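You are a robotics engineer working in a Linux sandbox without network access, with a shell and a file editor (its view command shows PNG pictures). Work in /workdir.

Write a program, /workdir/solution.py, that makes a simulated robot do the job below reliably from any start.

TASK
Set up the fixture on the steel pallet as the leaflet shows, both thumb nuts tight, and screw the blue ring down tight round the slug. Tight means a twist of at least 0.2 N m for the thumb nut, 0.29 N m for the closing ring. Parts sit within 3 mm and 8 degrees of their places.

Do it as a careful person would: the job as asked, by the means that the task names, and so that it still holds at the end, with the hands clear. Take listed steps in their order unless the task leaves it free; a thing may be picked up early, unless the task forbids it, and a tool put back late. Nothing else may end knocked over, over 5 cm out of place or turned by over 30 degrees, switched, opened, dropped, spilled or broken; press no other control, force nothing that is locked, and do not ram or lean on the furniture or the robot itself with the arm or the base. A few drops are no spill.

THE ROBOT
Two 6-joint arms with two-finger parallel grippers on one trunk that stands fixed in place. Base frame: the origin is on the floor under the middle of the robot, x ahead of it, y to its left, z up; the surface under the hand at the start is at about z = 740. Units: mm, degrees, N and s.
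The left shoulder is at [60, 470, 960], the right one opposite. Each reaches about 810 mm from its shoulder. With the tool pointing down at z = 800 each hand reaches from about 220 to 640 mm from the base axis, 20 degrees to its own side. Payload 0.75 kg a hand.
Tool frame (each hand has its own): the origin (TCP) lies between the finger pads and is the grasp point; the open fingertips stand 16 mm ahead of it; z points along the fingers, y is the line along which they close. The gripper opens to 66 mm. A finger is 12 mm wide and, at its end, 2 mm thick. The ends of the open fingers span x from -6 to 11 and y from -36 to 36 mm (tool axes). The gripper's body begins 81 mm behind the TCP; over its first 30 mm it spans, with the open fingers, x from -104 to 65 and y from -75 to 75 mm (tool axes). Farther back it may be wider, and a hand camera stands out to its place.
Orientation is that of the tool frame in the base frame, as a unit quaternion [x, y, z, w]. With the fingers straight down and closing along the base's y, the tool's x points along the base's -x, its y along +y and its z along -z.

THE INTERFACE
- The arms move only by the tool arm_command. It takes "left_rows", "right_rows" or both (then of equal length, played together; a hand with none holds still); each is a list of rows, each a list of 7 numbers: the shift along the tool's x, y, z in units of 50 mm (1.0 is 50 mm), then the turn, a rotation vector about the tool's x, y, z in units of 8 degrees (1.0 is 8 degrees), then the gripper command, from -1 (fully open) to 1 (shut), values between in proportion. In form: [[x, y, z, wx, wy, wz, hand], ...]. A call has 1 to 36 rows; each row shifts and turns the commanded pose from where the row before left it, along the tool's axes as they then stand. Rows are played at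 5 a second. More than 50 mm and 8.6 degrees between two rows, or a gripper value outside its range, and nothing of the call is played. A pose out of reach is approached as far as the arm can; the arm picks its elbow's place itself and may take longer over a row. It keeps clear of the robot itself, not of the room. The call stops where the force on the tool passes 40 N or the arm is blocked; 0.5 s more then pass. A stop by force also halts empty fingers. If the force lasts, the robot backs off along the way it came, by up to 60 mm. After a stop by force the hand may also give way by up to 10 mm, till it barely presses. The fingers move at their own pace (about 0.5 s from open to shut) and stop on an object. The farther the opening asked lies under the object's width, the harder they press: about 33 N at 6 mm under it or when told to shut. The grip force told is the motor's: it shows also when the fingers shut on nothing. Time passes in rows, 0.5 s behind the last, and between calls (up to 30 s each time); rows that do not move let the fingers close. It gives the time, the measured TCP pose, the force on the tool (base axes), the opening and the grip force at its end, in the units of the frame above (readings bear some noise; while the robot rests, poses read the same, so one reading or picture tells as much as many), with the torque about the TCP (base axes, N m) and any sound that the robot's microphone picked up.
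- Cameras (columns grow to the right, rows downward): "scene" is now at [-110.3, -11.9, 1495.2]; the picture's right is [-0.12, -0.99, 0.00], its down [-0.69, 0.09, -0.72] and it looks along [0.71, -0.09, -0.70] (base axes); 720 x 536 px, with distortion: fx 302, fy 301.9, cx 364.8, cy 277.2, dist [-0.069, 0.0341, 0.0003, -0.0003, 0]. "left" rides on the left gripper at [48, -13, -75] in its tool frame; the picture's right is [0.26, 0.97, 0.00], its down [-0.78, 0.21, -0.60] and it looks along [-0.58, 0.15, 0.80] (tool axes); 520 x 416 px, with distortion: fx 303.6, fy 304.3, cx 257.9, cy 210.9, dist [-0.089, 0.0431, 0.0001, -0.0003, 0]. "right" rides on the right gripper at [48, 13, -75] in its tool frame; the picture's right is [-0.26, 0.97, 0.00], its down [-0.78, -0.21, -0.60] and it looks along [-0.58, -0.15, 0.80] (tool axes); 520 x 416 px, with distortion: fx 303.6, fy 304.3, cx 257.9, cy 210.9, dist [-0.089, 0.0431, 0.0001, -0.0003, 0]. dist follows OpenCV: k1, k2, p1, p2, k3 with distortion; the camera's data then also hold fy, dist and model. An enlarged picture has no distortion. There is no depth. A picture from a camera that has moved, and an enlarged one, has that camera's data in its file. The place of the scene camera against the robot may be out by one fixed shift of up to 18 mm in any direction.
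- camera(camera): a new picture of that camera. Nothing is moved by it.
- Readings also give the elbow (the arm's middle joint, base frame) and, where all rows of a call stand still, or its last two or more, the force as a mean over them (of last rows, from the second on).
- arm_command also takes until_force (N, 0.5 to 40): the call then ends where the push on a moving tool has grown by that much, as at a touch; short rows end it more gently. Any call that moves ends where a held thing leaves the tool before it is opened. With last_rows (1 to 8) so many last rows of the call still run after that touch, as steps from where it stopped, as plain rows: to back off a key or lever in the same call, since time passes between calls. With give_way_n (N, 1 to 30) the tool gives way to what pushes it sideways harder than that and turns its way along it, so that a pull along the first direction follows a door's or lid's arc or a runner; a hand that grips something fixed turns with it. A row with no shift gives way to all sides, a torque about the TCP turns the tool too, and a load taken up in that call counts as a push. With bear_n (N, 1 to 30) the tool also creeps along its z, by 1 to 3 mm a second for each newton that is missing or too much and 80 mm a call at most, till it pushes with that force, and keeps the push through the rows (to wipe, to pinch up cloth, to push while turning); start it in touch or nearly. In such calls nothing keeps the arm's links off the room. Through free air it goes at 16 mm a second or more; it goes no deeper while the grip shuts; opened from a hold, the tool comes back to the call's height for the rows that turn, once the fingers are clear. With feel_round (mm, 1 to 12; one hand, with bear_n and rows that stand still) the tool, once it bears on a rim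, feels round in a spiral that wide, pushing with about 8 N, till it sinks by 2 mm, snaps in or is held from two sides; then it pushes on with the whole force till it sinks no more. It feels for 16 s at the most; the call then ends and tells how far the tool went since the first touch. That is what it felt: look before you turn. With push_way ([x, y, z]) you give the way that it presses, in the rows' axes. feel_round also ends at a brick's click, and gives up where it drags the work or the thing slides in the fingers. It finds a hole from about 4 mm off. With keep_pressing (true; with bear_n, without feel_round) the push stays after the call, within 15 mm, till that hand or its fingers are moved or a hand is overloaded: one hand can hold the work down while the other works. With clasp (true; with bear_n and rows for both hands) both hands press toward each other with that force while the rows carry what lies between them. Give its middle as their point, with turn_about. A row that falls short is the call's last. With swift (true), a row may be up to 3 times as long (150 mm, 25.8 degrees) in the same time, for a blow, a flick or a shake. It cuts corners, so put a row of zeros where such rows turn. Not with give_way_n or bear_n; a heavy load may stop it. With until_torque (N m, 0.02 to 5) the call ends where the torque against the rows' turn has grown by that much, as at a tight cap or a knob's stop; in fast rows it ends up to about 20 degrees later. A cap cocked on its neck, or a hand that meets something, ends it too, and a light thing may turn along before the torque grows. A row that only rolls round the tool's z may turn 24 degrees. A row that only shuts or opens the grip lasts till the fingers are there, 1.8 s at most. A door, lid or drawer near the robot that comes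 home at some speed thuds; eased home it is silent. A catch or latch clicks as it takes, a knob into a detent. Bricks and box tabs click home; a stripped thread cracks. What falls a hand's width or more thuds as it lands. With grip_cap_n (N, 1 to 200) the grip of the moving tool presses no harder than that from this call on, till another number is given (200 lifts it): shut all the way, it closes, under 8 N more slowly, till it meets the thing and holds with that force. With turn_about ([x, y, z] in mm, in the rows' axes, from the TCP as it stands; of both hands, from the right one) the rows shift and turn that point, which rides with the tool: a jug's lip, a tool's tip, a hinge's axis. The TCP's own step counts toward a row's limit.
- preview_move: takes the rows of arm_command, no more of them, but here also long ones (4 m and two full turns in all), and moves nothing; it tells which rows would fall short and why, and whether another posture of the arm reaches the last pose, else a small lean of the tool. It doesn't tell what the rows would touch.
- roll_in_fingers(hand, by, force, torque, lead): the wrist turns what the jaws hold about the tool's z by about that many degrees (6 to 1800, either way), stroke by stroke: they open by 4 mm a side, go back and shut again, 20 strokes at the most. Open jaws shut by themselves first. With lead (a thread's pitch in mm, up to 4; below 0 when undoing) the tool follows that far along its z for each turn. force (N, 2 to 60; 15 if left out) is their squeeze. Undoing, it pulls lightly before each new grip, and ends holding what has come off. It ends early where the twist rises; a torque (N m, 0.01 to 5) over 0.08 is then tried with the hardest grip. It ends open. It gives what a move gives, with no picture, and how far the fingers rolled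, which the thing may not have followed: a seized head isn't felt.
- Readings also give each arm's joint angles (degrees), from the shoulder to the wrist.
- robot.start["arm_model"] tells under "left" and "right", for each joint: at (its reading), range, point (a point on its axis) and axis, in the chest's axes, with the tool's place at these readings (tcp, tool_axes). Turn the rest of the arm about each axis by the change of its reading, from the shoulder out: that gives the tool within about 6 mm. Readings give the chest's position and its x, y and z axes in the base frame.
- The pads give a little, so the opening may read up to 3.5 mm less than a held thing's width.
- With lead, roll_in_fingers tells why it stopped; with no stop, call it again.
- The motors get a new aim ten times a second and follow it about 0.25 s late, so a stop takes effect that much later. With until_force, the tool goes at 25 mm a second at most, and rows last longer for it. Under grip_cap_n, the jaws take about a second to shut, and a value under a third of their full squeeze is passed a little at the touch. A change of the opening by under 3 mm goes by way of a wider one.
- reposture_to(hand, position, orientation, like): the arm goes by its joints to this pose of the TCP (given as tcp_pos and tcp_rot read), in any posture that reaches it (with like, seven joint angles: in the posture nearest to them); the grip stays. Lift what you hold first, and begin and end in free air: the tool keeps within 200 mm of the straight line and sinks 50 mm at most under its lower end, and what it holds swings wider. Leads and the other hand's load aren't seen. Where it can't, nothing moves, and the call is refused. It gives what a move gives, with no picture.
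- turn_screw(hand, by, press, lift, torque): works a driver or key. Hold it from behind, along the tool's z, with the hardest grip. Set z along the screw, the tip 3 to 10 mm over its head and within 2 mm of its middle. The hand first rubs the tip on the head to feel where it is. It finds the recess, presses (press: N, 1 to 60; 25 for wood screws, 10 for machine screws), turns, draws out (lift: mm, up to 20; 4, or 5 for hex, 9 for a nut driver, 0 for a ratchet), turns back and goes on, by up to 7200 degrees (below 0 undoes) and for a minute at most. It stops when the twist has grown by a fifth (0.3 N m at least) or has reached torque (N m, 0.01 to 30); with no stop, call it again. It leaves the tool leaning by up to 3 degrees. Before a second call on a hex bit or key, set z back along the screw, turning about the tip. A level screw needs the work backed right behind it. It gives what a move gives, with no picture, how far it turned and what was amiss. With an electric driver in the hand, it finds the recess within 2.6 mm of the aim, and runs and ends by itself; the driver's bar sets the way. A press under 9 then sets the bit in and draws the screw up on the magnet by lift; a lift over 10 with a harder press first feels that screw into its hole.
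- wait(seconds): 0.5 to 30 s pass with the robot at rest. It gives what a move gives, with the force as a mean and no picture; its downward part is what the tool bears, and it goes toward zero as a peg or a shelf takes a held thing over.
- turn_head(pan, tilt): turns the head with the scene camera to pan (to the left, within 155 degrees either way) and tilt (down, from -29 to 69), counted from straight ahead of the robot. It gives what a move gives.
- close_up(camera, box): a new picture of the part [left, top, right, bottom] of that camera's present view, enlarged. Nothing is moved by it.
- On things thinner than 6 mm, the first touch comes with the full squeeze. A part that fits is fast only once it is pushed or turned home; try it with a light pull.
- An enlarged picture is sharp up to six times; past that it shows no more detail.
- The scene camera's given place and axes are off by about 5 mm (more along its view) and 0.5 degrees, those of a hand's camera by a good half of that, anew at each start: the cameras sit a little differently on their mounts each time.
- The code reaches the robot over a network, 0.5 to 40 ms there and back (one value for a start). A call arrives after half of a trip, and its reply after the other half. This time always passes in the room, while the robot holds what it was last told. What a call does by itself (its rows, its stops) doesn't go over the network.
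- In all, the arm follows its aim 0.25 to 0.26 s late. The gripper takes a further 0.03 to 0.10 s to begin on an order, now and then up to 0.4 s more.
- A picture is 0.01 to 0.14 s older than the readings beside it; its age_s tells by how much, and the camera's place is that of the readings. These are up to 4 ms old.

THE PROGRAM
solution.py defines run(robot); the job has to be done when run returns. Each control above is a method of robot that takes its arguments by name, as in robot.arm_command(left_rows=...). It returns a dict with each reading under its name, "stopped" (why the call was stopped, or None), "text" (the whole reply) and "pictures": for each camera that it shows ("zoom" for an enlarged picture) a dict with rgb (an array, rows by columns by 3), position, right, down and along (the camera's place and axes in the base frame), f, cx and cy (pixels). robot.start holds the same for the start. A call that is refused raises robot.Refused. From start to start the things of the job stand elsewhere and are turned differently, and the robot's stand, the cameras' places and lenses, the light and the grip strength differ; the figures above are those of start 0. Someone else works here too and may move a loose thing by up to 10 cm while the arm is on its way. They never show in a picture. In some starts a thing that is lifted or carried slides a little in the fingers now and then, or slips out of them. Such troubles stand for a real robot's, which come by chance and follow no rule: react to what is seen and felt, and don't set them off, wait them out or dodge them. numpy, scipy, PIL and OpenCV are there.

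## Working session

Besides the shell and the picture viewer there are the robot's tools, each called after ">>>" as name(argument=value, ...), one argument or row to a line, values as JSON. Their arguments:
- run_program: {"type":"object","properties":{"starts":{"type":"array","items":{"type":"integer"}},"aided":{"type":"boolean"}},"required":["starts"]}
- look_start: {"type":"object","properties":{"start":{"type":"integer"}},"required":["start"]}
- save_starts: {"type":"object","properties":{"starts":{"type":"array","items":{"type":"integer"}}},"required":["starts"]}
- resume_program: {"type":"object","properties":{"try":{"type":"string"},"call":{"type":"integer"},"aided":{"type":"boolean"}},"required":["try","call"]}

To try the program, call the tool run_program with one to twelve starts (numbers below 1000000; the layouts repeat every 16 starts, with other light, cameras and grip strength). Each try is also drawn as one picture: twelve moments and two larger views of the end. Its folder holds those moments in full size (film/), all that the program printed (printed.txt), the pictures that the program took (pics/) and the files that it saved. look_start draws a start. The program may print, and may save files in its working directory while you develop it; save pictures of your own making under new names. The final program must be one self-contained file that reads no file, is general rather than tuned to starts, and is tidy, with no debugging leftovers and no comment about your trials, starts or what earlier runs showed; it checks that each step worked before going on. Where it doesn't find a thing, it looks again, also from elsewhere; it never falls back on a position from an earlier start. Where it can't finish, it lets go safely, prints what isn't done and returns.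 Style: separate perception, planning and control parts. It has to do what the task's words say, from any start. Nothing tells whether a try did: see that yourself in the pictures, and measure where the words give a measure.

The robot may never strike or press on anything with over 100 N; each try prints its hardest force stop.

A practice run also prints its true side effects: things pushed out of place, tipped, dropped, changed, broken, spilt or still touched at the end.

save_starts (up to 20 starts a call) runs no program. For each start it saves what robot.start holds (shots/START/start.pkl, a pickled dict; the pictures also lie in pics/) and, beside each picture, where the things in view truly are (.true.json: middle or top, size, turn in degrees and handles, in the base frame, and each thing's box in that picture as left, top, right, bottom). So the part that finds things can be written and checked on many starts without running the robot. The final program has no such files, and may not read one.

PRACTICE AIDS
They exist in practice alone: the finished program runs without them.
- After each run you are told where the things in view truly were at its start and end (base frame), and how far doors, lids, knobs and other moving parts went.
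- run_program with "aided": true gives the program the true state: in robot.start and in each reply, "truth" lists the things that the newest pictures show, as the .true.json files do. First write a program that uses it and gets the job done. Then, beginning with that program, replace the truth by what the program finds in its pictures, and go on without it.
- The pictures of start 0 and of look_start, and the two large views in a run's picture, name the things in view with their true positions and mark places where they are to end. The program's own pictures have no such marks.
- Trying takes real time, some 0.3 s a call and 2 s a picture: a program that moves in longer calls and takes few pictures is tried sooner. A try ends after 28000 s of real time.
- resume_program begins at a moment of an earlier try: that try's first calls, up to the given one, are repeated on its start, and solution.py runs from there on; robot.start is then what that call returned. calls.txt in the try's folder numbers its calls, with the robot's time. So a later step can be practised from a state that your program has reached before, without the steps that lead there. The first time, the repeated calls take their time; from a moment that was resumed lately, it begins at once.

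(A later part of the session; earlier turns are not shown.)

```bash
cd /workdir; ls; wc -l src/*; cat dev/build.py
```

```text
dev
pics
runs
shots
solution.py
src
start0
tab.py
v
   266 src/a_geometry.py
   157 src/b_models.py
   290 src/c_vision.py
   338 src/d_survey.py
   271 src/e_world.py
    62 src/f_kinematics.py
   277 src/g_arm.py
   362 src/h_plan.py
   406 src/i_job.py
  2429 total
import sys,glob
src=''.join(open(f).read() for f in sorted(glob.glob('/workdir/src/[a-z]_*.py')))
if len(sys.argv)>1:
    src="import os\nos.environ['OPENBLAS_NUM_THREADS']='1'\n"+src+'\n_run = globals().get("run")\ndef main(robot): _run(robot)\n'+open('/workdir/dev/hooks.py').read()+''.join(open(f'/workdir/dev/{a}.py').read() for a in sys.argv[1:] if a!='-')
open('/workdir/solution.py','w').write(src)
```

```bash
cd /workdir; cat src/i_job.py
```

```text
# =====================================================================================
# THE JOB
# =====================================================================================

class Handler:
    """Picks parts up and puts them down."""

    def __init__(self, world):
        self.world, self.planner = world, Planner(world)

    def park(self, arm):
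        """Takes a hand out to its own side, clear of the other hand and of the scene camera's view."""
        side = np.sign(arm.chain.shoulder[1])
        goal = shift(330, side * 470, 1030) @ DOWNWARD
        if gap(arm.pose, goal)[0] > 30:
            if self.world.terrain is None:
                arm.follow(list(arm.q + np.outer(eased(10), arm.calibration.solve(goal) - arm.q)))
            else:
                self.travel(arm, goal)

    def make_way(self, arm):
        for other in self.world.link.arms:
            if other is not arm:
                self.park(other)

    def travel(self, arm, goal):
        path = self.planner.route(arm, goal)
        if path is None:
            raise Setback('there is no free path')
        self.check(arm, arm.follow(path) if path else None)

    def check(self, arm, stopped=None):
        """Makes sure that a move ran to its end and that the load is still in the fingers."""
        if arm.load and arm.width < arm.grip_width - 4:
            self.world.bodies.remove(arm.load)
            kind, arm.load = arm.load.kind, None
            raise Setback(f'the {kind} slipped out of the fingers')
        if stopped:
            raise Setback(f'the arm was stopped: {stopped}')

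    def carry_out(self, part, plan):
        arm, seat = plan.arm, plan.seat
        spin = inverse(seat.pose) @ plan.end if seat else None
        self.pick(part, plan)
        if seat:
            self.enter(arm, seat, spin)
            self.sink(arm, seat, spin)
            self.release(arm)
            self.gauge(arm, seat, part)
        elif plan.slides:
            self.slide(arm, plan)
        else:
            self.set_down(arm, plan.end)

    # ---- picking

    def pick(self, part, plan):
        arm, grasp = plan.arm, plan.grasp
        part.pose, hold = plan.start, inverse(grasp.pose)
        self.make_way(arm)
        arm.opening = grasp.opening
        self.travel(arm, part.pose @ grasp.pose @ shift(-Planner.APPROACH * Z))
        self.world.confirm(arm, part)
        goal = part.pose @ inverse(hold)
        above = goal @ shift(-0.6 * Planner.APPROACH * Z)
        self.check(arm, arm.follow(arm.line(above, 12) + arm.line(goal @ shift(-3 * Z), 8, above)))
        self.world.confirm(arm, part)
        goal = part.pose @ inverse(hold)
        arm.trim(goal, 10 * Z, spread((0.9, 0.9, 1.3), 1.5), np.eye(3), 4)
        arm.set_opening(0, grip_cap_n=200)
        if abs(arm.width + arm.PAD_GIVE - grasp.width) > 3:
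            arm.set_opening(grasp.opening)
            raise Setback(f'the fingers did not close on the {part.kind} as they should')
        self.take(arm, part, hold)

    @staticmethod
    def take(arm, part, planned):
        """Notes a part as held: closing has centred it between the pads and laid it along them."""
        offset = twist_to(planned, inverse(arm.pose) @ part.pose)
        offset[1] = offset[3] = offset[5] = 0
        arm.load, arm.hold, arm.grip_width = part, screw(offset, planned[:3, 3]) @ planned, arm.width
        part.sigma = spread((1.2, 0.4, 1.2), (1.0, 3.0, 1.5))
        arm.carry_load()
        arm.friction.loosen(0.5)
        arm.calibration.loosen(0.02)

    def release(self, arm):
        """Lets go of the load where it is and draws the fingers back."""
        part = arm.load
        arm.relax()
        arm.load = None
        self.world.put(part, 1.5)
        arm.set_opening(arm.grip_width + 9)
        arm.friction.loosen(0.5)
        self.check(arm, arm.move(arm.pose @ shift(-32 * Z), 10))
        return part

    def withdraw(self, arm):
        """Frees a hand from whatever it was doing, and leaves its load on the board."""
        if not arm.load and arm.opening == 0:
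            arm.set_opening(arm.width + 9)
        self.lift(arm, 45)
        if arm.load:
            end = self.planner.refuge(arm)
            if end is None:
                raise Setback(f'there is no place for the {arm.load.kind}')
            self.set_down(arm, end)

    def lift(self, arm, height):
        """Raises a hand that is low, drawing it toward the shoulder as far as its reach demands."""
        pose = arm.pose
        if pose[2, 3] < BOARD_Z + 170:
            goal = shift(height * (Z if arm.load else unit(Z - pose[:3, 2]))) @ pose
            shortfall = max(0.0, 3 - arm.chain.slack(arm.calibration.bare(goal)))
            arm.move(shift(-shortfall * unit(arm.chain.wrist(goal))) @ goal, 10)

    def lower_and_open(self, arm):
        """Lets go of the load on whatever lies under it."""
        drop = arm.load.skin[:, 2].min() - BENCH_Z
        arm.push(arm.line(shift(-drop * Z) @ arm.pose, 5), until_force=12)
        self.release(arm)

    # ---- placing

    def sight(self, arm, point):
        """Measures the held part against the things below it."""
        sighting = self.world.look(arm, point, overhead=True)
        self.check(arm)
        return sighting

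    def line_up(self, arm, pose, gap_mm, tolerance, tries):
        """Brings the held part over a pose, on the arc along which the shoulder would lower it there."""
        arc = arm.chain.jacobian(arm.q)[:3, 1]
        arc = arc / arc[2]
        return arm.trim(shift(gap_mm * arc) @ pose @ inverse(arm.hold), arm.hold[:3, 3], tolerance, np.c_[X, Y, arc], tries)

    def set_down(self, arm, end):
        """Rests the held part on the board."""
        part = arm.load
        self.travel(arm, shift(18 * Z) @ end @ inverse(arm.hold))
        self.sight(arm, part.middle)
        end = shift(Z * (BOARD_Z - part.at(end).skin[:, 2].min())) @ end
        arm.move(shift(6 * Z) @ end @ inverse(arm.hold), 8)
        self.line_up(arm, end, 5, spread(2.5, 1.5), 2)
        arm.push(arm.line(shift(-3 * Z) @ end @ inverse(arm.hold), 3))
        self.check(arm)
        self.release(arm)
        part.pose = shift((part.pose - end)[:3, 3] * (1, 1, 0)) @ settled(part, end)
        self.world.put(part, 2.0)

    def slide(self, arm, plan):
        """Draws the held part along the ground."""
        self.check(arm, arm.move(shift(1.5 * Z) @ plan.end @ inverse(plan.start) @ arm.pose, 5))
        part = self.release(arm)
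        part.pose = shift((part.pose - plan.end)[:3, 3] * (1, 1, 0)) @ plan.end

    def enter(self, arm, seat, spin):
        """Starts the held part into its guide; spin is the turn that it is to have in its seat."""
        part = arm.load

        def tool(height):
            return shift(height * Z) @ seat.pose @ spin @ inverse(arm.hold)

        self.travel(arm, tool(seat.hover))
        self.sight(arm, part.pose[:3, 3] - 5 * Z)
        for attempt in range(5):
            self.check(arm, arm.move(tool(seat.entry + 4.5), 7))
            self.sight(arm, part.pose[:3, 3])
            yaw = 0.4 if part.kind in ('riser', 'chuck') else 1.5
            miss = self.line_up(arm, shift(seat.entry * Z) @ seat.pose @ spin, 3.2, spread((0.45, 0.45, 1.5), (1.0, 1.0, yaw)), 8)
            start = seat.height(part)
            dip = arm.dip(seat.height(part) - seat.entry + 1.5)
            stopped = arm.push([(arm.q + dip) / 2, dip, dip] + arm.line(tool(seat.entry - 6.5), 2.5, arm.calibration.pose(dip)))
            if not stopped and seat.height(part) > seat.entry - 4 and arm.force[2] < 6:
                stopped = arm.push(arm.line(tool(seat.entry - 9), 3))
            say('   enter', part.kind, f'miss {miss:.1f} from {start - seat.entry:.1f} to {seat.height(part) - seat.entry:.1f}', twist_to(seat.pose, part.pose)[:2], arm.force)
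            self.check(arm, stopped)
            if seat.height(part) < seat.entry - 4:
                return
            arm.relax()
            arm.move(tool(seat.entry + 9), 7)
        raise Setback(f'{seat.name} does not go in')

    def sink(self, arm, seat, spin):
        """Lowers a started part till it rests."""
        part = arm.load
        for beyond in (2, 5, 8):
            goal = shift((seat.rest - beyond) * Z) @ seat.pose @ spin
            stopped = arm.push(arm.line(goal @ inverse(arm.hold), 5), until_force=14)
            say('   sink', part.kind, f'{seat.height(part):.1f}', twist_to(seat.pose, part.pose)[:2], arm.force)
            self.check(arm)
            if seat.height(part) < seat.rest + (12 if stopped else 1.2):
                return

    def gauge(self, arm, seat, part):
        """Measures how high a part that was let go sits in its guide."""
        part.sigma = spread((0.5, 0.5, 2.5), 1.5)
        sighting = self.world.look(arm, part.middle, overhead=True)
        if sighting.share(part) < 0.68 or abs(seat.height(part) - seat.rest) > 2:
            upright = swing(part.axis, Z, part.middle) @ part.pose
            lowest = shift(seat.pose[:3, 3] - upright[:3, 3]) @ upright
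            sighting.seek(part, [shift(height * Z) @ lowest for height in np.arange(0, seat.entry + 3, 3.5)])
        if sighting.share(part) < 0.4:
            self.world.bodies.remove(part)
            raise Setback(f'{seat.name} is not where it was put')
        say('   gauge', f'{seat.height(part):.1f}', twist_to(seat.pose, part.pose)[:2], f'{angle_between(part.axis, Z):.1f}', f'{sighting.share(part):.2f}')
        return seat.height(part)

    # ---- screwing

    def screw_down(self, seat):
        """Runs a nut or the ring down stroke by stroke with a light grip, then tightens it."""
        part = seat.part
        arm, grasp, poses = self.planner.strokes(part)
        if arm is None:
            raise Setback(f'no hand can turn {seat.name}')
        sweep, opening = 5.0 * (len(poses) - 1), min(grasp.width + 10, arm.FULL_OPENING)
        first = inverse(part.pose) @ poses[0] @ grasp.pose
        say('SCREW', seat.name, arm.side, grasp.lean, sweep)
        self.make_way(arm)
        arm.opening = opening
        self.travel(arm, part.pose @ first @ shift(-30 * Z))
        self.gauge(arm, seat, part)
        self.check(arm, arm.move(part.pose @ first, 8))
        unseen = 0.0
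        for stroke in range(int(4500 / sweep) + 1):
            if stroke == 0 or unseen > 500:
                self.gauge(arm, seat, part)
                unseen = 0.0
            arm.trim(part.pose @ first, 10 * Z, spread((0.8, 0.8, 1.8), (1.0, 1.0, 5)), np.eye(3), 4)
            arm.set_opening(0, grip_cap_n=15)
            if abs(arm.width + arm.PAD_GIVE - grasp.width) > 3:
                raise Setback(f'the fingers did not close on {seat.name} as they should')
            start = arm.pose
            stopped = arm.push(self.arc(arm, part, grasp, sweep, 1.5), until_torque=0.15)
            say('   stroke', stroke, f'{arm.q[5]:.0f}', arm.pose[:3, 3] - part.pose[:3, 3], arm.force, f'{arm.twist:.2f}', bool(stopped))
            tight = stopped and self.tighten(arm, part, grasp, 1.3 * seat.twist + 0.18)
            arm.relax()
            arm.set_opening(opening, grip_cap_n=200)
            if tight:
                self.check(arm, arm.move(arm.pose @ shift(-32 * Z), 10))
                return self.gauge(arm, seat, part)
            turned = (bearing(start[:3, 1]) - bearing(arm.pose[:3, 1]) + 20) % 360 - 20
            arm.follow(self.arc(arm, part, grasp, -turned))
            unseen += turned
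        raise Setback(f'{seat.name} does not get tight')

    @staticmethod
    def arc(arm, part, grasp, angle, press=0.0):
        """The joints' path that takes the hand clockwise round a part, leaning on it by so many mm."""
        if grasp.lean == 0:
            return [arm.dip(press) + np.eye(6)[5] * share * angle for share in eased(abs(angle) / 22)]
        return [arm.calibration.solve(shift(-press * Z) @ turn(Z, -share * angle, part.middle) @ arm.pose)
                for share in eased(abs(angle) / 6)]

    def tighten(self, arm, part, grasp, twist):
        """Turns on in small steps with the full grip; tells whether the part then bore the twist."""
        arm.set_opening(0, grip_cap_n=200)
        start, pose, angle, held = arm.aim - arm.q, arm.pose, 0.0, 0
        while angle < 28 and held < 2:
            angle += np.clip((twist - arm.twist) / 0.09, 0.4, 3.0)
            aim = arm.calibration.solve(turn(Z, -angle, part.middle) @ pose) + start
            self.check(arm, arm.command([arm.aim + np.eye(6)[5] * (aim - arm.aim) if grasp.lean == 0 else aim]))
            held = held + 1 if arm.twist > twist else 0
            say(f'      tighten {angle:.1f} {arm.twist:.2f}', arm.force)
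        return held == 2


class Job:
    """The steps of the leaflet, each checked before the next begins."""

    HEAD_POSES = ((3, 52, 1.0), (3, 48, 1.4), (20, 50, 1.4), (-15, 50, 1.4))
    LOOKOUTS = ((400, 230, -90), (330, 120, 0), (380, 150, 80))
    STEPS_PER_GROUP = 22

    def __init__(self, robot):
        self.link = Link(robot)
        self.world = World(self.link)
        self.handler = Handler(self.world)
        self.groups = []

    def work(self):
        self.begin()
        for seats in self.groups:
            self.complete(seats)

    def begin(self):
        for arm in self.link.arms:
            self.world.calibrate_camera(arm)
            self.handler.park(arm)
        for head_pose in self.HEAD_POSES:
            view = self.world.find_kit(*head_pose)
            if view:
                self.groups = make_seats(self.world.pallet)
                return self.world.survey(view)
        raise Setback('the pallet is nowhere to be seen')

    def complete(self, seats):
        """Fills a group of seats, taking stock after each setback."""
        trouble = None
        for _ in range(self.STEPS_PER_GROUP):
            try:
                if trouble:
                    self.recover(seats)
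                trouble = None
                self.step(seats)
            except Setback as setback:
                print(f'Trying again, because {setback}.')
                say('SETBACK', setback)
                trouble = setback
            if all(seat.part and seat.tight for seat in seats) and not trouble:
                return
        raise Setback(trouble or f'{seats[0].name} does not get to its place')

    def step(self, seats):
        for seat in seats:
            if seat.part and not seat.tight:
                self.handler.screw_down(seat)
                seat.tight = True
                return
        empty = [seat for seat in seats if not seat.part]
        if empty:
            self.advance(empty)
            self.note_seated(seats)

    def loose(self, kind):
        return [body for body in self.world.bodies if body.loose and body.kind == kind]

    def note_seated(self, seats):
        for seat in seats:
            if seat.part not in self.world.bodies:
                seat.part = next((part for part in self.loose(seat.kind) if seat.holds(part)), None)
                if seat.part:
                    seat.part.loose, seat.part.sigma = False, spread(0.2, 0.3)

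    def advance(self, seats):
        """Brings one part to one of the empty seats, or a step nearer to it."""
        handler, kind = self.handler, seats[0].kind
        if not self.loose(kind):
            self.search(kind)
        stuck = [part for part in self.loose(kind) if any(seat.guides(part) for seat in seats)]
        plans = [(handler.planner.transfer(part, seats), part) for part in stuck or self.loose(kind)]
        plan, part = min(plans, key=lambda entry: entry[0].cost)
        if plan.arm is None:
            self.world.bodies.remove(part)
            raise Setback(f'no hand can take the {kind}')
        say('PLAN', kind, plan.arm.side, f'cost {plan.cost:.2f} lean {plan.grasp.lean} depth {plan.grasp.depth} seat {bool(plan.seat)}', part.middle, plan.start[:3, 2], plan.end[:3, 3], plan.end[:3, 2])
        try:
            handler.carry_out(part, plan)
        except Setback:
            handler.planner.shunned.append((plan.arm, (plan.end if plan.arm.load else plan.start) @ plan.grasp.pose))
            raise

    def clear_hands(self):
        for arm in self.link.arms:
            self.handler.withdraw(arm)
        for arm in self.link.arms:
            self.handler.park(arm)

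    def recover(self, seats):
        """Frees the hands and looks at the whole bench again."""
        self.clear_hands()
        self.world.survey(self.world.mosaic(), seats)
        self.note_seated(seats)

    def search(self, kind):
        """Looks for a part that the survey missed: farther round, then from the hands."""
        self.clear_hands()
        self.world.survey(self.world.mosaic(4, 3, 1.4))
        for arm, (x, y, yaw) in itertools.product(self.link.arms, self.LOOKOUTS):
            if not self.loose(kind):
                side = np.sign(arm.chain.shoulder[1])
                self.handler.make_way(arm)
                arm.opening = arm.FULL_OPENING
                self.handler.travel(arm, shift(x, side * y, BOARD_Z + 165) @ turn(Z, side * yaw) @ DOWNWARD)
                self.world.scan(arm)
        if not self.loose(kind):
            self.world.refuted.clear()
            raise Setback(f'the {kind} is nowhere to be seen')

    def stand_down(self):
        """Lets go of everything and takes the hands away from the work."""
        for arm in self.link.arms:
            for action in (self.handler.withdraw, lambda arm: arm.load and self.handler.lower_and_open(arm), self.handler.park):
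                try:
                    action(arm)
                except Setback as setback:
                    print(f'While clearing the {arm.side} hand, {setback}.')

    def undone(self):
        seats = [seat for group in self.groups for seat in group]
        return [seat.name + ' is not tight' if seat.part else seat.name + ' is not in place'
                for seat in seats if not (seat.part and seat.tight)] if seats else ['nothing is in place']


def run(robot):
    job = Job(robot)
    try:
        job.work()
    except Setback as setback:
        print(f'Giving up, because {setback}.')
    job.stand_down()
    undone = job.undone()
    print('Not done: ' + '; '.join(undone) + '.' if undone else 'The fixture is set up, and both nuts and the ring are tight.')
```

```bash
cd /workdir; cat src/g_arm.py src/f_kinematics.py
```

```text
class Calibration:
    """A Kalman filter for where a tool truly is, given its joint readings.

    Its state holds joint offsets, the joints' sag under the arm's own weight, a shift of the
    arm's base and a twist of the tool.
    """

    SIGMA = np.r_[[0.7, 0.7, 1.0, 2.6, 2.6, 2.8], [0.3, 0.3, 0.5, 0.8, 0.8, 0.3], [10, 10, 4], spread(1.0, 0.5)]

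    def __init__(self, chain):
        self.chain = chain
        self.state, self.covariance = np.zeros(21), np.diag(self.SIGMA ** 2)

    def doubted(self):
        """A copy that is nearly as unsure as at first."""
        other = Calibration(self.chain)
        other.state, other.covariance = self.state, self.covariance + 0.6 * other.covariance
        return other

    def leverage(self, q):
        """How hard a weight at the hand bends each joint, about 1 at the most."""
        return -self.chain.jacobian(q, back=90)[2] / np.radians([1, 550, 300, 110, 110, 1e6])

    def pose(self, q):
        bent = q + self.state[:6] + self.state[6:12] * self.leverage(q)
        return shift(self.state[12:15]) @ self.chain.forward(bent) @ screw(self.state[15:], 0 * Z)

    def bare(self, poses):
        """Poses of the tool, less the errors at both ends of the chain."""
        return shift(-self.state[12:15]) @ poses @ inverse(screw(self.state[15:], 0 * Z))

    def solve(self, pose):
        """The joint readings at which the tool is truly at this pose."""
        pose = self.bare(pose)
        offsets = self.state[:6] + self.state[6:12] * self.leverage(self.chain.solve(pose) - self.state[:6])
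        return self.chain.solve(pose, Chain.LEAST_BEND + offsets[2]) - offsets

    def sensitivity(self, q):
        joints = self.chain.jacobian(q)
        return np.hstack([joints, joints * self.leverage(q), np.eye(6)[:, :3], np.kron(np.eye(2), self.pose(q)[:3, :3])])

    def doubt(self, q):
        """The covariance of the tool's pose."""
        rows = self.sensitivity(q)
        return rows @ self.covariance @ rows.T + np.diag(spread(0.1, 0.03) ** 2)

    def learn(self, q, twist, covariance):
        """Takes in what a fit found, which began from doubt(q)."""
        before = self.doubt(q)
        gain = self.covariance @ self.sensitivity(q).T @ np.linalg.inv(before)
        self.state = self.state + gain @ twist
        self.covariance = self.covariance - gain @ (before - covariance) @ gain.T

    def loosen(self, variances):
        """Lets the joint offsets wander, as they do with travel and load."""
        self.covariance[range(6), range(6)] += variances


class Friction:
    """A Kalman filter for each joint: how far its aim is off, and by what play it trails the aim."""

    SCATTER = np.array([0.09, 0.15, 0.22, 0.12, 0.16, 0.14])
    SOFTNESS = np.array([0.3, 1.0, 0.6, 0.5, 0.6, 0.4])

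    def __init__(self):
        self.play = np.array([0.10, 1.10, 0.30, 0.14, 0.18, 0.14])
        self.covariance = np.zeros((6, 2, 2))
        self.covariance[:, 1, 1] = (0.25 * self.play) ** 2
        self.loosen(0.6)

    def loosen(self, degrees):
        self.covariance[:, 0, 0] += (degrees * self.SOFTNESS) ** 2

    def learn(self, way, misses):
        """Takes in by how much the joints that moved missed their goals; gives the errors of their aims."""
        rows = np.stack([np.abs(way), -way], 1)
        linked = np.einsum('jab,jb->ja', self.covariance, rows)
        gain = linked / ((rows * linked).sum(1) + self.SCATTER ** 2)[:, None]
        self.play = (self.play + gain[:, 1] * misses).clip(0.03, 1.8)
        self.covariance -= gain[:, :, None] * linked[:, None, :]
        self.covariance[:, 1, 1] += (0.03 * self.play * way) ** 2
        return gain[:, 0] * misses


class Arm:
    """One soft arm. Its aims lead the joints by their play in a move, and rest on them afterwards."""

    FULL_OPENING, PAD_GIVE = 66.0, 1.5

    def __init__(self, link, side):
        self.link, self.side = link, side
        self.chain = Chain(link.reading['arm_model'][side], link.CHEST)
        self.calibration, self.friction = Calibration(self.chain), Friction()
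        self.q = self.read_joints(link.reading)
        self.aim = self.q.copy()
        self.opening = self.FULL_OPENING
        self.load = self.hold = self.grip_width = None
        self.mount = inverse(self.chain.forward(self.q)) @ View(link.reading['pictures'][side]).pose

    # ---- state

    def read_joints(self, reading):
        """Joint angles from the coarse joint readings and the finer reading of the tool's pose."""
        q = self.chain.from_reading(reading[f'{self.side}_joint angles'])
        pose = frame(Rotation.from_quat(reading[f'{self.side}_tcp_rot']).as_matrix(), reading[f'{self.side}_tcp_pos'])
        weights = 1 / spread(0.12, 0.06)
        rows = np.vstack([self.chain.jacobian(q) * weights[:, None], np.eye(6) / 0.04])
        return q + np.linalg.lstsq(rows, np.r_[twist_to(self.chain.forward(q), pose) * weights, np.zeros(6)])[0]

    def refresh(self):
        q = self.read_joints(self.link.reading)
        self.calibration.loosen(0.0006 * np.abs(q - self.q) + 0.003 * np.minimum(np.abs(q - self.q), 1.0))
        self.q = q
        self.carry_load()

    def carry_load(self):
        if self.load:
            self.load.pose = self.pose @ self.hold

    @property
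    def pose(self):
        return self.calibration.pose(self.q)

    @property
    def width(self):
        return self.link.reading[f'{self.side}_gripper_width']

    @property
    def force(self):
        return np.array(self.link.reading[f'{self.side}_contact_force'])

    @property
    def twist(self):
        """The torque against a clockwise turn about the vertical."""
        return self.link.reading[f'{self.side}_torque'][2]

    def bodies(self, pose):
        """The fingers and the palm at a pose of the tool."""
        width = self.width + self.PAD_GIVE * bool(self.load)
        fingers = [Body('finger', pose @ shift(side * width / 2 * Y), FINGERS[side]) for side in (-1, 1)]
        return fingers + [Body('palm', pose)]

    # ---- motion

    def rows(self, aims):
        """Rows of arm_command that take the aim through these joint angles."""
        poses = [self.chain.forward(aim) for aim in [self.aim] + aims]
        rows = []
        for start, end in zip(poses, poses[1:]):
            distance, angle = gap(start, end)
            rolls = distance < 1e-6 and norm(start[:3, 2] - end[:3, 2]) < 1e-8
            count = int(max(distance / 48, angle / (23.5 if rolls else 7.8))) + 1
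            stops = [between(start, end, k / count) for k in range(count + 1)]
            for a, b in zip(stops, stops[1:]):
                twist = (twist_to(np.eye(4), inverse(a) @ b) / spread(50.0, 8.0)).round(7)
                rows.append([*map(float, twist), 1 - 2 * self.opening / self.FULL_OPENING])
        return rows

    def command(self, aims, **options):
        """Plays aims; gives why the arm stopped early, if it did."""
        rows, stopped = self.rows(aims), None
        while rows and not stopped:
            reply = self.link.call('arm_command', **{f'{self.side}_rows': rows[:36]}, **options)
            stopped = reply['stopped'] or ('a pose was out of reach' if 'out of reach' in reply['text'] else None)
            rows = rows[36:]
        self.aim = aims[-1]
        if stopped:
            self.forget_aim()
        return stopped

    def forget_aim(self):
        self.aim = self.q.copy()
        self.friction.loosen(1.0)

    def lead(self, path):
        """The aims that take the joints through a path, and the way that each joint moves last."""
        way, turned, aims = np.zeros(6), self.q, []
        for q in path:
            moves = np.where(way * (q - turned) > 0, True, np.abs(q - turned) > np.where(way, 0.1, 0.03))
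            way, turned = np.where(moves, np.sign(q - turned), way), np.where(moves, q, turned)
            aims.append(turned + way * self.friction.play)
        return aims, way, turned

    def follow(self, path, **options):
        """Takes the joints through a path in free air, a row for each point."""
        start = self.q
        aims, way, end = self.lead(path)
        stopped = self.command(aims + [aims[-1]] * (1 + (len(aims) > 1)) + [end], **options)
        if not stopped:
            self.friction.loosen(0.03 + 0.012 * np.abs(end - start).max())
            self.aim = self.aim + self.friction.learn(way, self.q - end) + 0.5 * (way == 0) * (self.q - end)
        return stopped

    def push(self, path, **options):
        """Like follow, but the arm may be held back on its way, and then keeps pushing."""
        aims = self.lead(path)[0]
        return self.command(aims + aims[-1:], **options)

    def relax(self):
        self.command([self.q])

    def line(self, goal, step, start=None):
        """The joints' path for a straight move of the tool, gentle at both ends."""
        start = self.pose if start is None else start
        distance, angle = gap(start, goal)
        return [self.calibration.solve(between(start, goal, share)) for share in eased(max(distance / step, angle / 5))]

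    def move(self, goal, step=25.0, **options):
        return self.follow(self.line(goal, step), **options)

    def dip(self, depth):
        """The joint angles after sinking by the shoulder alone, which leaves the other joints at rest."""
        return self.q + np.eye(6)[1] * depth / -self.chain.jacobian(self.q)[2, 1]

    def trim(self, goal, point, tolerance, axes, tries):
        """Brings the tool to a pose by as few joints as will do; gives the miss as a share of the tolerance.

        The miss is judged at a point that rides with the tool, along the columns of axes.
        """
        for attempt in range(tries + 1):
            pose = self.pose
            judge = np.eye(6)
            judge[:3, 3:] = np.cross(carry(pose, point) - pose[:3, 3], np.eye(3))
            judge[:3] = np.linalg.solve(axes, judge[:3])
            judge /= tolerance[:, None]
            miss, rows = judge @ twist_to(pose, goal), judge @ self.chain.jacobian(self.q)
            worst = max(norm(miss[:2]), *np.abs(miss[2:]))
            if worst < 1 + 0.6 * attempt / tries or attempt == tries:
                return worst
            options = []
            for chosen in np.array(list(itertools.product((0, 1), repeat=6))[1:]):
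                used = rows * chosen
                change = np.linalg.solve(used.T @ used + 0.3 * np.eye(6), used.T @ miss)
                options.append((((miss - used @ change) ** 2).sum() + 0.6 * ((used * Friction.SCATTER) ** 2).sum(), change))
            self.follow([self.q + min(options, key=lambda option: option[0])[1]])

    def set_opening(self, opening, **options):
        self.opening = float(np.clip(opening, 0, self.FULL_OPENING))
        self.command([self.aim], **options)


def eased(count):
    """Shares of a move of so many full steps, with shorter steps at both ends."""
    steps = np.ones(max(int(np.ceil(count)), 1))
    if count > 1.5:
        steps = np.r_[0.45, np.ones(int(np.ceil(count - 1.2))), 0.55, 0.2]
    return np.cumsum(steps) / steps.sum()


class Link:
    """The robot, with its latest reading and both arms."""

    CHEST = np.array([0.0, 0.0, 960.0])

    def __init__(self, robot):
        self.robot, self.reading = robot, robot.start
        self.arms = [Arm(self, side) for side in ('left', 'right')]

    def call(self, name, **arguments):
        try:
            self.reading = getattr(self.robot, name)(**arguments)
        except self.robot.Refused as refusal:
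            raise Setback(f'the robot refused a call: {refusal}') from refusal
        for arm in self.arms:
            arm.refresh()
        return self.reading

    def close_up(self, camera, zoom=1.0, way=Z):
        """An enlarged picture round a direction given in the camera's axes."""
        lens = self.robot.start['pictures'][camera]
        size = np.array(lens['rgb'].shape[1::-1])
        middle = np.array([lens['cx'], lens['cy']]) + lens['f'] * way[:2] / max(way[2], 1e-3)
        corner = (middle - size / zoom / 2).clip(0, size - size / zoom)
        box = [int(round(edge)) for edge in (*corner, *(corner + size / zoom))]
        return View(self.robot.close_up(camera=camera, box=box)['pictures']['zoom'])


# =====================================================================================
# CONTROL
# =====================================================================================

class Chain:
    """Kinematics of one arm: waist, shoulder, elbow, forearm roll, wrist pitch, wrist roll."""

    LEAST_BEND = 15.0

    def __init__(self, model, chest):
        points = np.array(model['point']) + chest
        self.shoulder, elbow, wrist = points[1], points[3], points[5]
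        self.lengths = norm(elbow - self.shoulder), norm(wrist - elbow), norm(model['tcp'] + chest - wrist)
        hand = np.sign(model['axis'][0][2])
        crook = angle_between(elbow - self.shoulder, wrist - elbow) - model['at'][3]
        self.signs = np.array([hand, 1, 1, hand, 1, hand])
        self.zeros = np.array([0, -crook, crook, 0, 0, 0])

    def from_reading(self, angles):
        return np.delete(angles, 2) * self.signs + self.zeros

    def links(self, q):
        upper, fore, hand = self.lengths
        steps = ((self.shoulder, Z), (0 * Z, Y), (upper * Z, Y), (fore * Z, Z), (0 * Z, Y), (0 * Z, Z))
        poses = [np.eye(4)]
        for (offset, axis), angle in zip(steps, q):
            poses.append(poses[-1] @ shift(offset) @ turn(axis, angle))
        return poses[1:] + [poses[-1] @ shift(hand * Z)]

    def forward(self, q):
        return self.links(q)[-1]

    def jacobian(self, q, back=0.0):
        """The twist for a degree of each joint, at a point so far behind the TCP."""
        links = self.links(q)
        axes = np.array([link[:3, k] for link, k in zip(links, (2, 1, 1, 2, 1, 2))])
        levers = carry(links[-1], -back * Z) - np.array([link[:3, 3] for link in links[:6]])
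        return np.radians(np.hstack([np.cross(axes, levers), axes]).T)

    def wrist(self, poses):
        return poses[..., :3, 3] - self.lengths[2] * poses[..., :3, 2] - self.shoulder

    def slack(self, poses):
        """How much farther the wrist could go from the shoulder."""
        farthest = sum(self.lengths[:2]) * np.cos(np.radians(self.LEAST_BEND / 2))
        return farthest - np.linalg.norm(self.wrist(poses), axis=-1)

    def solve(self, poses, least_bend=LEAST_BEND):
        """Joint angles of poses; one out of reach is approached as far as the arm can."""
        upper, fore, _ = self.lengths
        x, y, z = np.moveaxis(self.wrist(poses), -1, 0)
        cosine = (x * x + y * y + z * z - upper ** 2 - fore ** 2) / (2 * upper * fore)
        bend = np.maximum(np.arccos(np.clip(cosine, -1, 1)), np.radians(least_bend))
        lift = np.arctan2(np.hypot(x, y), z) - np.arctan2(fore * np.sin(bend), upper + fore * np.cos(bend))
        waist, slope = np.arctan2(y, x), lift + bend
        row_x, row_y, row_z = np.moveaxis(poses[..., :3, :3], (-2, -1), (0, 1))
        out, side = np.cos(waist) * row_x + np.sin(waist) * row_y, np.cos(waist) * row_y - np.sin(waist) * row_x
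        below, ahead = np.cos(slope) * out - np.sin(slope) * row_z, np.sin(slope) * out + np.cos(slope) * row_z
        return np.degrees(np.stack([waist, lift, bend, np.arctan2(side[2], below[2]), np.arccos(np.clip(ahead[2], -1, 1)),
                                    np.arctan2(ahead[1], -ahead[0])], -1))
```

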